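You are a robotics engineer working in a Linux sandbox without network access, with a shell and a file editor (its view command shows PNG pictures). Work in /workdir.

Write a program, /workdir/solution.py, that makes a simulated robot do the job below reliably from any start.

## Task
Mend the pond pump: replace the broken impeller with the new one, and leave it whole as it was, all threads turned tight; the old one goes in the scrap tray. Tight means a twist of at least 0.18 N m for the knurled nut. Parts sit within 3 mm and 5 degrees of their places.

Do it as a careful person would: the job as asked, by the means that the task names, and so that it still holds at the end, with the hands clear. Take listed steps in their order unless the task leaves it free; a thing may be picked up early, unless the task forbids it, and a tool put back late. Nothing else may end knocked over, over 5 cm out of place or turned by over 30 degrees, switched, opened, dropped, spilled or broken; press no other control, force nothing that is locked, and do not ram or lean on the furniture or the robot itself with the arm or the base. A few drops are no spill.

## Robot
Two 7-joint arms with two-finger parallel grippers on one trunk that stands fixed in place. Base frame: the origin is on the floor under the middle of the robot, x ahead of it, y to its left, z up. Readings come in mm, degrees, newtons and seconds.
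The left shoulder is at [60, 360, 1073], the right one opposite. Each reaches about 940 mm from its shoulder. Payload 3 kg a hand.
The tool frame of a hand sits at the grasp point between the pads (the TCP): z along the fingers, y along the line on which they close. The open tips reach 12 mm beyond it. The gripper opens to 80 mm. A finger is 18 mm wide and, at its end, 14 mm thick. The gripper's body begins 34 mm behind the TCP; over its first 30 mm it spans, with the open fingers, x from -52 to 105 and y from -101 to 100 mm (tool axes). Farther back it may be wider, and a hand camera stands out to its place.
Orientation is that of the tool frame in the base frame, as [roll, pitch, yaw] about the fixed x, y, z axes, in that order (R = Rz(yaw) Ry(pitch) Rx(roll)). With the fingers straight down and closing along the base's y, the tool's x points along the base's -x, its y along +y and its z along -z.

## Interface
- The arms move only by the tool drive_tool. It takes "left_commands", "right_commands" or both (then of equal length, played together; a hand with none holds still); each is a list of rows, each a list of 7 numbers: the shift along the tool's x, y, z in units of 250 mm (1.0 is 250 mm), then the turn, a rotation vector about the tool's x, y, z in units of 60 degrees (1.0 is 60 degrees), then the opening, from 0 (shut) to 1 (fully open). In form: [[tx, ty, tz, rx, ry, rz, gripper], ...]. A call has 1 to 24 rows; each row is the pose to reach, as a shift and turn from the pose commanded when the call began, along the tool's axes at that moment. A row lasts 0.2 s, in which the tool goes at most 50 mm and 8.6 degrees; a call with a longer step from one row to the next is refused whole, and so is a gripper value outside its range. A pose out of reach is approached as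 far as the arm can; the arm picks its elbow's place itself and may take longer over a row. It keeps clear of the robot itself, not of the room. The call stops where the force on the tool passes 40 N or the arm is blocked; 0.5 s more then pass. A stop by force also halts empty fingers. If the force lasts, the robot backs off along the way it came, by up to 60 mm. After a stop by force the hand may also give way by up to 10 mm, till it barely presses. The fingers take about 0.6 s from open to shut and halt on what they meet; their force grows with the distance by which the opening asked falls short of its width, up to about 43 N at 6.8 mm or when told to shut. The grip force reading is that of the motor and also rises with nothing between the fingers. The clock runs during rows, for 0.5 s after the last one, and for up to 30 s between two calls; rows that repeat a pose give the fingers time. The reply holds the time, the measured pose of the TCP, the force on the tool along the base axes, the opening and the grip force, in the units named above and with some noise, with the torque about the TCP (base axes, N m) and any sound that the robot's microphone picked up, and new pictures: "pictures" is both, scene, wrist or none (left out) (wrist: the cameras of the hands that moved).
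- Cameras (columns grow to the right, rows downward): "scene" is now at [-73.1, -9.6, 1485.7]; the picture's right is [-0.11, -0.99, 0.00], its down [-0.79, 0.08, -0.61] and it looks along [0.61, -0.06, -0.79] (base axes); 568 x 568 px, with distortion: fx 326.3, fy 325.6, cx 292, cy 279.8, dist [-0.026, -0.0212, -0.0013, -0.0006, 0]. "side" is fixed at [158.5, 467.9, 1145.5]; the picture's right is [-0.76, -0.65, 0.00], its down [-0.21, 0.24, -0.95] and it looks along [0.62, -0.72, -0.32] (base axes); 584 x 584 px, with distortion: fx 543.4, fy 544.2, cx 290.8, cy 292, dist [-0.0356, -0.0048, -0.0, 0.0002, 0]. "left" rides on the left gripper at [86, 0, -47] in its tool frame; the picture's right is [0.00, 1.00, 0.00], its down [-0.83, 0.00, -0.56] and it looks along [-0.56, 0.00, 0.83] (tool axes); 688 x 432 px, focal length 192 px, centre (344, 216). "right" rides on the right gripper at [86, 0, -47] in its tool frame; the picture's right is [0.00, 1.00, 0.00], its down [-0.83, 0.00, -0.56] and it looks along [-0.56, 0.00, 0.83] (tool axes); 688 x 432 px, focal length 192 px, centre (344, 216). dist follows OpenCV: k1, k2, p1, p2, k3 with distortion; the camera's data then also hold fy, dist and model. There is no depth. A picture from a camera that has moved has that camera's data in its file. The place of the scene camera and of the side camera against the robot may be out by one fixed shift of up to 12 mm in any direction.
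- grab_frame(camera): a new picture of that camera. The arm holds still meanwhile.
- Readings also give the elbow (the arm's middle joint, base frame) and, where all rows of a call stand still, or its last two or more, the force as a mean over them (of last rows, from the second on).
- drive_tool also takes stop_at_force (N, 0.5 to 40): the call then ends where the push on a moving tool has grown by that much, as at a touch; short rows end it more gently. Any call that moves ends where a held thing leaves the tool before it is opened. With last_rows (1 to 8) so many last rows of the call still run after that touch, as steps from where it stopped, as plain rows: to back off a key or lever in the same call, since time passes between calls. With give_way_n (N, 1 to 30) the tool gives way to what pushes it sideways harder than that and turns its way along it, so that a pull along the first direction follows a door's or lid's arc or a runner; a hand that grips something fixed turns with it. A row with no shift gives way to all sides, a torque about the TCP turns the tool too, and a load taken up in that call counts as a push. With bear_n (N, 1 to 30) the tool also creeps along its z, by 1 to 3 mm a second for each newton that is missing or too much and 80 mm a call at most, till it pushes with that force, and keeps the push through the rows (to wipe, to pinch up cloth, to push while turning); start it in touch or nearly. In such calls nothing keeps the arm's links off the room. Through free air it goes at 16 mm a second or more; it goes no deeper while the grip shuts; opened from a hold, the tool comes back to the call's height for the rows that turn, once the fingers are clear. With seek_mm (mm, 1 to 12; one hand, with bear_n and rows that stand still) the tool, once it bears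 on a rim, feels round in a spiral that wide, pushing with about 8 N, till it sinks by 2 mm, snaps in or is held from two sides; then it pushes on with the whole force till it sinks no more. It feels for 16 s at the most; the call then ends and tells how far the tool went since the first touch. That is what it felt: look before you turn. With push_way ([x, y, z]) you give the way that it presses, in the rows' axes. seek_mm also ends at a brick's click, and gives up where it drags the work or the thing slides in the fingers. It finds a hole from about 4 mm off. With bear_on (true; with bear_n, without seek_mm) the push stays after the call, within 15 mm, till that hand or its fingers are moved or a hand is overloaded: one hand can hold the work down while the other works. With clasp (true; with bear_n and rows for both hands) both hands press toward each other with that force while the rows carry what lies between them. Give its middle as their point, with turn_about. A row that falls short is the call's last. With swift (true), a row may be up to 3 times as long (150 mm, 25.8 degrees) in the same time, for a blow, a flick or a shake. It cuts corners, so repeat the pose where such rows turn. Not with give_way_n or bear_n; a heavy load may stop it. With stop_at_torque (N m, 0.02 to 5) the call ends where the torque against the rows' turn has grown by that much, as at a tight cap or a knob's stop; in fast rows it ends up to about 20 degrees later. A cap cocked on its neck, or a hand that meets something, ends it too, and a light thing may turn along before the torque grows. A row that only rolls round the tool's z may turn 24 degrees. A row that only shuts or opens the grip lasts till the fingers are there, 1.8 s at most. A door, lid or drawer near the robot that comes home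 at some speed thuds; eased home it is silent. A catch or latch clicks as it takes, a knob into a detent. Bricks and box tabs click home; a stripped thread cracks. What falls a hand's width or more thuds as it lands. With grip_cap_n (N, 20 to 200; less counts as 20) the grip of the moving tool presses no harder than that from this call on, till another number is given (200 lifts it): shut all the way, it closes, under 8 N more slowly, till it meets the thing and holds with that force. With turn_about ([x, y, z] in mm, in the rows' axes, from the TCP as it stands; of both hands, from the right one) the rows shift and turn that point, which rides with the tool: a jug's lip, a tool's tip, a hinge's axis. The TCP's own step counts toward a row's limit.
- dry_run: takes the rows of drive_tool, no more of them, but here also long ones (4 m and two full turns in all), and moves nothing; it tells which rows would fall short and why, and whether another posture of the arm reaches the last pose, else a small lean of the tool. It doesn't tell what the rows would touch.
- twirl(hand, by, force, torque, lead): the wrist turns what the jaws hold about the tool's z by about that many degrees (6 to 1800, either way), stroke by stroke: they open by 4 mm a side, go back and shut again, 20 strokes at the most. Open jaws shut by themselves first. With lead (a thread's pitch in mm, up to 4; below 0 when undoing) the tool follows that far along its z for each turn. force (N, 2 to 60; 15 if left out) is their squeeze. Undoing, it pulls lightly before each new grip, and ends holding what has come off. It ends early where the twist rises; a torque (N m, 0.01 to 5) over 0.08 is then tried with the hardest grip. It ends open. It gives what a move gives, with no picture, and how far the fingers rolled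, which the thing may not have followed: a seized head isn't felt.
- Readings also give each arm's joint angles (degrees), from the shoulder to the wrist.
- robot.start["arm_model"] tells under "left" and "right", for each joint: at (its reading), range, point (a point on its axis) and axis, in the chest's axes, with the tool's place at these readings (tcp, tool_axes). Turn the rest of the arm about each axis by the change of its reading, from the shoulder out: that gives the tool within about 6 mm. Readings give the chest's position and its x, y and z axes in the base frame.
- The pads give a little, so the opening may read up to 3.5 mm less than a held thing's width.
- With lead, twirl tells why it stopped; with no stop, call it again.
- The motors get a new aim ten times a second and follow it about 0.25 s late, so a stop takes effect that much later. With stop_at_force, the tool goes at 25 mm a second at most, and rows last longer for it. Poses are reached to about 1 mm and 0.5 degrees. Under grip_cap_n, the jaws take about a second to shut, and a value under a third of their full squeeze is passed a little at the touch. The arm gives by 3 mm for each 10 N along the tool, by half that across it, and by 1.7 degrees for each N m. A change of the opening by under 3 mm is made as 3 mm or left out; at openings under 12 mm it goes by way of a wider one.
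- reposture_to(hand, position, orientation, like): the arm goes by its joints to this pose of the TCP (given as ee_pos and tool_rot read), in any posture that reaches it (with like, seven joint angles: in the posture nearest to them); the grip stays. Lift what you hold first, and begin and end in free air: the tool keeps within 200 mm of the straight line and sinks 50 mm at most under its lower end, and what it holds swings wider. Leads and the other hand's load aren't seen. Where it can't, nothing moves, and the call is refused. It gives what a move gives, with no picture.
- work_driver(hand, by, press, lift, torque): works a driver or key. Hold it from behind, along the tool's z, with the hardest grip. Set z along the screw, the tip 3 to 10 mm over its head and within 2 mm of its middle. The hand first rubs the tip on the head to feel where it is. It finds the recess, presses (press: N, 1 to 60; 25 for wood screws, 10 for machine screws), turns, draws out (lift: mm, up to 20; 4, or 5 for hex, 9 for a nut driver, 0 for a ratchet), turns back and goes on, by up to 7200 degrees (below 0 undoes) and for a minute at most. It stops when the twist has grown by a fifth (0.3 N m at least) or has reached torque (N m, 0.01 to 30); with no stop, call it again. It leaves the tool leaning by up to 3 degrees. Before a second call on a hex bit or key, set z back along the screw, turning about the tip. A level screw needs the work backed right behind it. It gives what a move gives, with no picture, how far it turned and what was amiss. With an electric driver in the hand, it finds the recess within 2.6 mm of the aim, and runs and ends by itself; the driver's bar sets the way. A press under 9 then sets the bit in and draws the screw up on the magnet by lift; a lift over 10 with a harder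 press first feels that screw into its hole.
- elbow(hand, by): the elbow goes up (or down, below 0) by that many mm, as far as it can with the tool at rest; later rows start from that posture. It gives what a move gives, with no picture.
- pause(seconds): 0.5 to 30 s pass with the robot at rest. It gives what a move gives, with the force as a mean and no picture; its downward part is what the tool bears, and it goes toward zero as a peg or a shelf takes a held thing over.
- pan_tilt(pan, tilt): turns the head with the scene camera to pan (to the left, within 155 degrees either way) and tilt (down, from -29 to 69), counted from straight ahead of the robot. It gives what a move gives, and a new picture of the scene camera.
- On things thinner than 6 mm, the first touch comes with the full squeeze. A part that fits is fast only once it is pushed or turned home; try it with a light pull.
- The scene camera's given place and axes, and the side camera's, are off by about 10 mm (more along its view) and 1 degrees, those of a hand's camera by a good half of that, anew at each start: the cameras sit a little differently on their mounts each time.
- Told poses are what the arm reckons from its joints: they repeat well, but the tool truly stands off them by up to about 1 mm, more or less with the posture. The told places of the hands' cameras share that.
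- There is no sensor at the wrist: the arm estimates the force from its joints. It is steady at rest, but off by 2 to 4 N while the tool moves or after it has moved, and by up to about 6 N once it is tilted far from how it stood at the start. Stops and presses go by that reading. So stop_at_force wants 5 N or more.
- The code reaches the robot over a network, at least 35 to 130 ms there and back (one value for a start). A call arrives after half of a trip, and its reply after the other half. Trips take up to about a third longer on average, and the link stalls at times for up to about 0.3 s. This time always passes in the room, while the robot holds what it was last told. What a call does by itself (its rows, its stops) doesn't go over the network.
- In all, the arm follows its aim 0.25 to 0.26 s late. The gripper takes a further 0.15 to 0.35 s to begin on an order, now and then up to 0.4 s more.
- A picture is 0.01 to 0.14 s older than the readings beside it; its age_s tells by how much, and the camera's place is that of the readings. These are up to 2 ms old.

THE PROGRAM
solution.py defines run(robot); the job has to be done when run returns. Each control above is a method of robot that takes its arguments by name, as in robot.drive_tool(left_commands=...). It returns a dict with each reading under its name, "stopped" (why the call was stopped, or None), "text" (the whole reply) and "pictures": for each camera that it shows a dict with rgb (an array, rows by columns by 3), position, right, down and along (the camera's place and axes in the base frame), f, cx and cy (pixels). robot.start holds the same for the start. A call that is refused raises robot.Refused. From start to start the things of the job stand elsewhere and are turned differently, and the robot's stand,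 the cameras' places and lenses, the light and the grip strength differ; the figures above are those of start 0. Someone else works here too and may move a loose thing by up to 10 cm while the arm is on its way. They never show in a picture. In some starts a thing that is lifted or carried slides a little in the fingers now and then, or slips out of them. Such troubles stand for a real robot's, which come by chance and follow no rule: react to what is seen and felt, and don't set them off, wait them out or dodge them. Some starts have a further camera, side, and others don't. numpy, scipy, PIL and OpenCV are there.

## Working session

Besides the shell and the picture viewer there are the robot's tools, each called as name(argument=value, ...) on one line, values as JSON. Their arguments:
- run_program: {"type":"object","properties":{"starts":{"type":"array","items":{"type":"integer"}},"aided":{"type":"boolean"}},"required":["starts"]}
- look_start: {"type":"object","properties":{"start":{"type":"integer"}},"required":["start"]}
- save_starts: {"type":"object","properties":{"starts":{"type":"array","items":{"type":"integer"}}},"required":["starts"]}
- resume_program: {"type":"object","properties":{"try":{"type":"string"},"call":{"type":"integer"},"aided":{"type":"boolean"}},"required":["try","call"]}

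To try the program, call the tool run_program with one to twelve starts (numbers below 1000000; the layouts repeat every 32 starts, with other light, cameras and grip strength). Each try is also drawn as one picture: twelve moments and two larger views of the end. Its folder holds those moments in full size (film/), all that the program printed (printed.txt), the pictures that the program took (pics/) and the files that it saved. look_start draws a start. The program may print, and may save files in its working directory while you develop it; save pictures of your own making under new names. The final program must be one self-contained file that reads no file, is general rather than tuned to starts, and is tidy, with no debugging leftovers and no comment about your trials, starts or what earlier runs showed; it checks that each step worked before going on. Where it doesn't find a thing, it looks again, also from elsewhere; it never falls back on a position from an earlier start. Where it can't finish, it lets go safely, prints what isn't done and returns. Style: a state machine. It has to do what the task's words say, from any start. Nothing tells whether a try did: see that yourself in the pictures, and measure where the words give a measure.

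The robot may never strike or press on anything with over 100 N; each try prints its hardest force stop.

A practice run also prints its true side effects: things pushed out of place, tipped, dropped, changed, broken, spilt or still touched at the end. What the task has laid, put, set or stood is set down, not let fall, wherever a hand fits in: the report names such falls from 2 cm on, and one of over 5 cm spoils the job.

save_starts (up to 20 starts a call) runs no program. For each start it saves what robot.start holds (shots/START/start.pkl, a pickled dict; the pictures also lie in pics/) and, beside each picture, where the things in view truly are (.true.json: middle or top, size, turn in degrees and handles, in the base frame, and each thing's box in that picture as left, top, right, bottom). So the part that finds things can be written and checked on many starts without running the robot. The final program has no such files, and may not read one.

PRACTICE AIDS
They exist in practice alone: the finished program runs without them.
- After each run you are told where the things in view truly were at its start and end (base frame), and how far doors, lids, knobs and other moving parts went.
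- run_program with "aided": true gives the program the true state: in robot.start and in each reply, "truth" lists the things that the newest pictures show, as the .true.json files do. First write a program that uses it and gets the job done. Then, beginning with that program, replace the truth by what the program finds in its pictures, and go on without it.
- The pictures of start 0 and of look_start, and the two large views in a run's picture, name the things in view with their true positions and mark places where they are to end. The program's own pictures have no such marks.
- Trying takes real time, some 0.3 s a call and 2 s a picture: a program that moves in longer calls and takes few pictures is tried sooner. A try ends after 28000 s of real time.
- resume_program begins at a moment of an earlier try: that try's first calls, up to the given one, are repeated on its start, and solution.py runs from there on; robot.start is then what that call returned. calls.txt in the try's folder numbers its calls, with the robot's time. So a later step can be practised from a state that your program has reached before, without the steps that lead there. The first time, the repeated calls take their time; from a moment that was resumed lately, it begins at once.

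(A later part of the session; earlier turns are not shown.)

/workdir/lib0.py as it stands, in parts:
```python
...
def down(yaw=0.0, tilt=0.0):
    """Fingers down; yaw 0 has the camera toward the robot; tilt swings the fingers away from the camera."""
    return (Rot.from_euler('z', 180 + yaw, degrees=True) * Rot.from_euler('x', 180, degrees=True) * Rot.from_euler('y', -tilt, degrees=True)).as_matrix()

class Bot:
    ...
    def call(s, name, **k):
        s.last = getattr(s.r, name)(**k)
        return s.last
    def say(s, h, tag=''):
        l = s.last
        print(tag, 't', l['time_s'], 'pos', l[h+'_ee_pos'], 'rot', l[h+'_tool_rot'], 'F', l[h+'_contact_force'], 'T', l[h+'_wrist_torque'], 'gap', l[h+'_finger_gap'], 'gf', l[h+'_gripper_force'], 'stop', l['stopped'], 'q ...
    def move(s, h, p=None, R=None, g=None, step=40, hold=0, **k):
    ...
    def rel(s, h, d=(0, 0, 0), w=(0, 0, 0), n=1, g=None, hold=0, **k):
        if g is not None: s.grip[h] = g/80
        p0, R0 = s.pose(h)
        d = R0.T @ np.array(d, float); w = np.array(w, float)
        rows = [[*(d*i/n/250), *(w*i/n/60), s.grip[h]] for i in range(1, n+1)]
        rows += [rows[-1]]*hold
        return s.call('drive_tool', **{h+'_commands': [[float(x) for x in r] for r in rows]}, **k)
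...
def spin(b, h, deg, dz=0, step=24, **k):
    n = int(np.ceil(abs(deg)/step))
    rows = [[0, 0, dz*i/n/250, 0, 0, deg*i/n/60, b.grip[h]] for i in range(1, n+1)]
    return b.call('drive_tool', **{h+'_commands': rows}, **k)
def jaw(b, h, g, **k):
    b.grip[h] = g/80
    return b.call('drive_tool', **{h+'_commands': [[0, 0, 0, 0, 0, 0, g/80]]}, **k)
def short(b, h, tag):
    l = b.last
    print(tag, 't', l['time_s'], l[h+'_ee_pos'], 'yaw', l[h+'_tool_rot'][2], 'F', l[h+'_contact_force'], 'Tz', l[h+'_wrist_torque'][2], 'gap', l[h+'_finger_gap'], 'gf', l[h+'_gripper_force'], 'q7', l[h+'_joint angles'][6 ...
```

resume_program(try="004_start0", call=48, aided=true)

```text
start 0: the program ran to its end; ended at 148 s after 77 calls; force stops 0; side effects: pond nut is still touched; picture: runs/005_start0/film.png
truly, at the start (base frame, mm): pump housing middle [685.0, -97.0, 783.0], turned -123.0 degrees; new impeller middle [670.0, 197.0, 774.0], turned -33.0 degrees; pump cover middle [676.0, -84.0, 826.0], turned -123.0 degrees; knurled nut middle [648.0, -126.0, 824.0], turned -123.0 degrees; knurled nut middle [653.0, -38.0, 824.0], turned -123.0 degrees; strainer cage middle [676.0, -83.0, 840.0], turned -123.0 degrees; scrap tray top [746.0, -339.0, 744.0], turned -97.0 degrees; parts board middle [810.0, 187.0, 753.0], turned -97.0 degrees
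truly, at the end (base frame, mm): pump housing middle [684.0, -97.0, 783.0], turned -123.0 degrees; new impeller middle [670.0, 197.0, 774.0], turned -33.0 degrees; pump cover middle [676.0, -83.0, 826.0], turned -123.0 degrees; knurled nut middle [648.0, -126.0, 856.0], turned 14.0 degrees; knurled nut middle [727.0, -86.0, 824.0], turned -123.0 degrees; knurled nut middle [653.0, -38.0, 824.0], turned -123.0 degrees; strainer cage middle [602.0, -290.0, 777.0], turned -123.0 degrees; broken impeller middle [676.0, -83.0, 796.0], turned -123.0 degrees; scrap tray top [746.0, -339.0, 744.0], turned -97.0 degrees; scrap tray middle [746.0, -339.0, 755.0], turned -97.0 degrees; leaflet middle [1005.0, -8.0, 873.0], turned -78.0 degrees; parts board middle [810.0, 187.0, 753.0], turned -97.0 degrees
0.9] Tz -0.06 gap 24.8 gf 25.4 q7 -170.5 []
pull t 78.8 [648.2, -125.7, 834.8] yaw 47.7 F [0.7, 2.5, -4.2] Tz -0.08 gap 24.8 gf 25.8 q7 -170.3 []
   truth: knurled nut [648, -126, 826] y92 t0
grip t 85.3 [648.0, -126.1, 834.7] yaw 119.8 F [-1.4, 0.4, 0.3] Tz -0.15 gap 25.1 gf 24.8 q7 95.8 []
undo t 88.3 [647.8, -125.9, 835.5] yaw 47.9 F [-1.9, 0.4, 0.8] Tz -0.05 gap 25.1 gf 25.0 q7 -170.4 []
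pull t 89.4 [647.8, -125.9, 835.5] yaw 47.8 F [-0.4, 0.4, -1.7] Tz -0.02 gap 25.1 gf 25.2 q7 -170.3 []
   truth: knurled nut [648, -126, 827] y20 t0
grip t 97.6 [648.3, -126.4, 835.8] yaw 119.6 F [-2.3, 0.0, 0.5] Tz 0.06 gap 24.8 gf 25.0 q7 96.9 []
undo t 100.5 [648.0, -126.1, 836.7] yaw 47.9 F [-0.5, 0.3, -1.8] Tz -0.09 gap 24.8 gf 24.3 q7 -170.4 []
pull t 101.5 [648.0, -126.1, 836.7] yaw 47.7 F [-0.3, 0.1, -4.4] Tz -0.09 gap 24.8 gf 24.9 q7 -170.2 []
   truth: knurled nut [648, -126, 828] y-56 t0
grip t 107.8 [648.3, -126.5, 836.8] yaw 119.9 F [0.1, -1.2, 1.1] Tz 0.18 gap 25.1 gf 25.1 q7 95.9 []
undo t 111.5 [648.1, -126.5, 837.5] yaw 47.8 F [0.3, 0.4, 0.7] Tz 0.12 gap 25.1 gf 25.1 q7 -170.2 []
pull t 112.5 [648.1, -126.5, 837.5] yaw 47.8 F [0.6, 0.8, -4.8] Tz 0.13 gap 25.1 gf 25.2 q7 -170.2 []
   truth: knurled nut [648, -126, 828] y-127 t0
grip t 119.4 [648.5, -126.3, 838.2] yaw 119.8 F [-0.8, -1.0, 1.5] Tz -0.08 gap 25.1 gf 24.9 q7 96.2 []
undo t 122.4 [648.4, -126.3, 838.8] yaw 47.8 F [-1.8, 0.0, 0.6] Tz 0.02 gap 24.8 gf 24.2 q7 -170.0 []
pull t 123.3 [648.4, -126.3, 838.8] yaw 47.7 F [-0.5, 1.4, -5.1] Tz 0.03 gap 24.8 gf 23.6 q7 -169.9 []
   truth: knurled nut [648, -126, 829] y158 t0
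grip t 129.6 [648.2, -126.2, 838.5] yaw 119.6 F [-2.3, -0.1, 2.2] Tz -0.01 gap 25.1 gf 25.9 q7 97.6 []
undo t 132.6 [648.4, -126.1, 839.1] yaw 47.8 F [-1.8, 0.6, 0.4] Tz -0.08 gap 24.8 gf 24.6 q7 -170.0 []
pull t 133.5 [648.4, -126.1, 839.1] yaw 47.8 F [-1.0, 1.5, -4.7] Tz -0.04 gap 24.8 gf 24.2 q7 -170.0 []
   truth: knurled nut [648, -126, 830] y87 t0
grip t 140.7 [648.4, -126.4, 838.9] yaw 119.6 F [1.0, 3.0, 1.4] Tz 0.07 gap 25.1 gf 25.8 q7 97.5 []
undo t 144.4 [648.2, -126.4, 839.9] yaw 47.6 F [-2.4, 0.3, 0.8] Tz 0.1 gap 25.4 gf 25.2 q7 -169.8 []
pull t 145.4 [648.4, -126.2, 842.0] yaw 47.6 F [-2.6, 0.0, -0.6] Tz 0.11 gap 25.4 gf 25.0 q7 -169.9 []
   truth: knurled nut [648, -126, 834] y14 t0
pull more t 146.4 [648.6, -126.3, 843.9] yaw 47.6 F [-2.6, -0.2, -0.6] Tz 0.1 gap 25.4 gf 25.5 q7 -169.9 []
   truth: knurled nut [648, -126, 856] y14 t0
   truth: 
real 377.4302611351013
```

```bash
cd /workdir; cat $(ls -d runs/* | tail -1)/printed.txt | cut -c1-220
```

```text
at tube t 45.9 [676.4, -84.7, 833.8] yaw 180.0 F [0.3, -0.6, 0.9] Tz 0.07 gap 44.9 gf 0.1 q7 42.5 []
grip t 47.6 [676.6, -83.8, 833.8] yaw 180.0 F [0.3, 0.3, 0.5] Tz 0.01 gap 29.7 gf 42.8 q7 42.5 []
   truth: pump housing [685, -97, 783] y-123 t0; new impeller [670, 197, 774] y-33 t0; pump cover [676, -84, 826] y-123 t0; knurled nut [648, -126, 824] y-123 t0; knurled nut [727, -86, 824] y-123 t0; knurled nut [653, -
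rest t 48.8 [676.6, -83.8, 833.8] yaw 180.0 F [-0.1, 0.1, 0.5] Tz -0.13 gap 29.7 gf 43.2 q7 42.6 []
lift t 50.9 [677.0, -84.6, 848.1] yaw 180.0 F [0.3, 0.8, -20.2] Tz -0.02 gap 29.7 gf 43.6 q7 41.9 []
   truth: pump housing [685, -98, 798] y-123 t0; pump cover [677, -84, 840] y-123 t0; knurled nut [649, -127, 839] y-123 t0; knurled nut [727, -87, 839] y-123 t0; knurled nut [653, -39, 839] y-123 t0
shift t 52.6 [666.5, -84.8, 848.4] yaw 180.0 F [0.9, 1.5, -21.6] Tz -0.01 gap 29.7 gf 42.1 q7 42.5 []
   truth: pump housing [675, -98, 798] y-123 t0; pump cover [667, -84, 841] y-123 t0; knurled nut [639, -127, 839] y-123 t0; knurled nut [717, -87, 839] y-123 t0; knurled nut [643, -39, 839] y-123 t0
shift t 54.2 [676.8, -84.7, 847.9] yaw 180.0 F [-1.4, 0.5, -20.7] Tz -0.04 gap 29.7 gf 43.2 q7 41.8 []
down t 55.8 [675.6, -83.2, 834.1] yaw -180.0 F [-0.3, 1.0, -20.5] Tz 0.11 gap 29.7 gf 43.4 q7 42.3 []
   truth: pump housing [684, -97, 783] y-123 t0; pump cover [676, -83, 826] y-123 t0
at nut t 63.0 [648.0, -126.1, 833.6] yaw 120.0 F [-0.9, -0.7, 1.4] Tz -0.1 gap 35.6 gf 0.1 q7 95.4 []
   truth: 
grip t 64.4 [648.3, -126.2, 833.7] yaw 120.0 F [-1.1, -0.7, 1.6] Tz -0.02 gap 25.4 gf 23.9 q7 95.4 []
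undo t 67.4 [648.2, -125.8, 834.4] yaw 47.9 F [-0.4, 0.4, -0.5] Tz -0.03 gap 25.4 gf 23.8 q7 -170.6 []
pull t 68.3 [648.2, -125.8, 834.4] yaw 47.8 F [0.4, 0.2, -5.2] Tz -0.01 gap 25.4 gf 23.8 q7 -170.5 []
   truth: knurled nut [648, -126, 825] y164 t0; broken impeller [676, -83, 796] y-123 t0
grip t 74.9 [648.0, -125.8, 834.2] yaw 119.7 F [-0.7, 0.3, 0.7] Tz 0.01 gap 24.8 gf 25.4 q7 96.2 []
undo t 77.9 [648.2, -125.7, 834.8] yaw 47.9 F [-0.4, 2.7, 0.9] Tz -0.06 gap 24.8 gf 25.4 q7 -170.5 []
pull t 78.8 [648.2, -125.7, 834.8] yaw 47.7 F [0.7, 2.5, -4.2] Tz -0.08 gap 24.8 gf 25.8 q7 -170.3 []
   truth: knurled nut [648, -126, 826] y92 t0
grip t 85.3 [648.0, -126.1, 834.7] yaw 119.8 F [-1.4, 0.4, 0.3] Tz -0.15 gap 25.1 gf 24.8 q7 95.8 []
undo t 88.3 [647.8, -125.9, 835.5] yaw 47.9 F [-1.9, 0.4, 0.8] Tz -0.05 gap 25.1 gf 25.0 q7 -170.4 []
pull t 89.4 [647.8, -125.9, 835.5] yaw 47.8 F [-0.4, 0.4, -1.7] Tz -0.02 gap 25.1 gf 25.2 q7 -170.3 []
   truth: knurled nut [648, -126, 827] y20 t0
grip t 97.6 [648.3, -126.4, 835.8] yaw 119.6 F [-2.3, 0.0, 0.5] Tz 0.06 gap 24.8 gf 25.0 q7 96.9 []
undo t 100.5 [648.0, -126.1, 836.7] yaw 47.9 F [-0.5, 0.3, -1.8] Tz -0.09 gap 24.8 gf 24.3 q7 -170.4 []
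pull t 101.5 [648.0, -126.1, 836.7] yaw 47.7 F [-0.3, 0.1, -4.4] Tz -0.09 gap 24.8 gf 24.9 q7 -170.2 []
   truth: knurled nut [648, -126, 828] y-56 t0
grip t 107.8 [648.3, -126.5, 836.8] yaw 119.9 F [0.1, -1.2, 1.1] Tz 0.18 gap 25.1 gf 25.1 q7 95.9 []
undo t 111.5 [648.1, -126.5, 837.5] yaw 47.8 F [0.3, 0.4, 0.7] Tz 0.12 gap 25.1 gf 25.1 q7 -170.2 []
pull t 112.5 [648.1, -126.5, 837.5] yaw 47.8 F [0.6, 0.8, -4.8] Tz 0.13 gap 25.1 gf 25.2 q7 -170.2 []
   truth: knurled nut [648, -126, 828] y-127 t0
grip t 119.4 [648.5, -126.3, 838.2] yaw 119.8 F [-0.8, -1.0, 1.5] Tz -0.08 gap 25.1 gf 24.9 q7 96.2 []
undo t 122.4 [648.4, -126.3, 838.8] yaw 47.8 F [-1.8, 0.0, 0.6] Tz 0.02 gap 24.8 gf 24.2 q7 -170.0 []
pull t 123.3 [648.4, -126.3, 838.8] yaw 47.7 F [-0.5, 1.4, -5.1] Tz 0.03 gap 24.8 gf 23.6 q7 -169.9 []
   truth: knurled nut [648, -126, 829] y158 t0
grip t 129.6 [648.2, -126.2, 838.5] yaw 119.6 F [-2.3, -0.1, 2.2] Tz -0.01 gap 25.1 gf 25.9 q7 97.6 []
undo t 132.6 [648.4, -126.1, 839.1] yaw 47.8 F [-1.8, 0.6, 0.4] Tz -0.08 gap 24.8 gf 24.6 q7 -170.0 []
pull t 133.5 [648.4, -126.1, 839.1] yaw 47.8 F [-1.0, 1.5, -4.7] Tz -0.04 gap 24.8 gf 24.2 q7 -170.0 []
   truth: knurled nut [648, -126, 830] y87 t0
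grip t 140.7 [648.4, -126.4, 838.9] yaw 119.6 F [1.0, 3.0, 1.4] Tz 0.07 gap 25.1 gf 25.8 q7 97.5 []
undo t 144.4 [648.2, -126.4, 839.9] yaw 47.6 F [-2.4, 0.3, 0.8] Tz 0.1 gap 25.4 gf 25.2 q7 -169.8 []
pull t 145.4 [648.4, -126.2, 842.0] yaw 47.6 F [-2.6, 0.0, -0.6] Tz 0.11 gap 25.4 gf 25.0 q7 -169.9 []
   truth: knurled nut [648, -126, 834] y14 t0
pull more t 146.4 [648.6, -126.3, 843.9] yaw 47.6 F [-2.6, -0.2, -0.6] Tz 0.1 gap 25.4 gf 25.5 q7 -169.9 []
   truth: knurled nut [648, -126, 856] y14 t0
   truth: 
real 377.4302611351013
```

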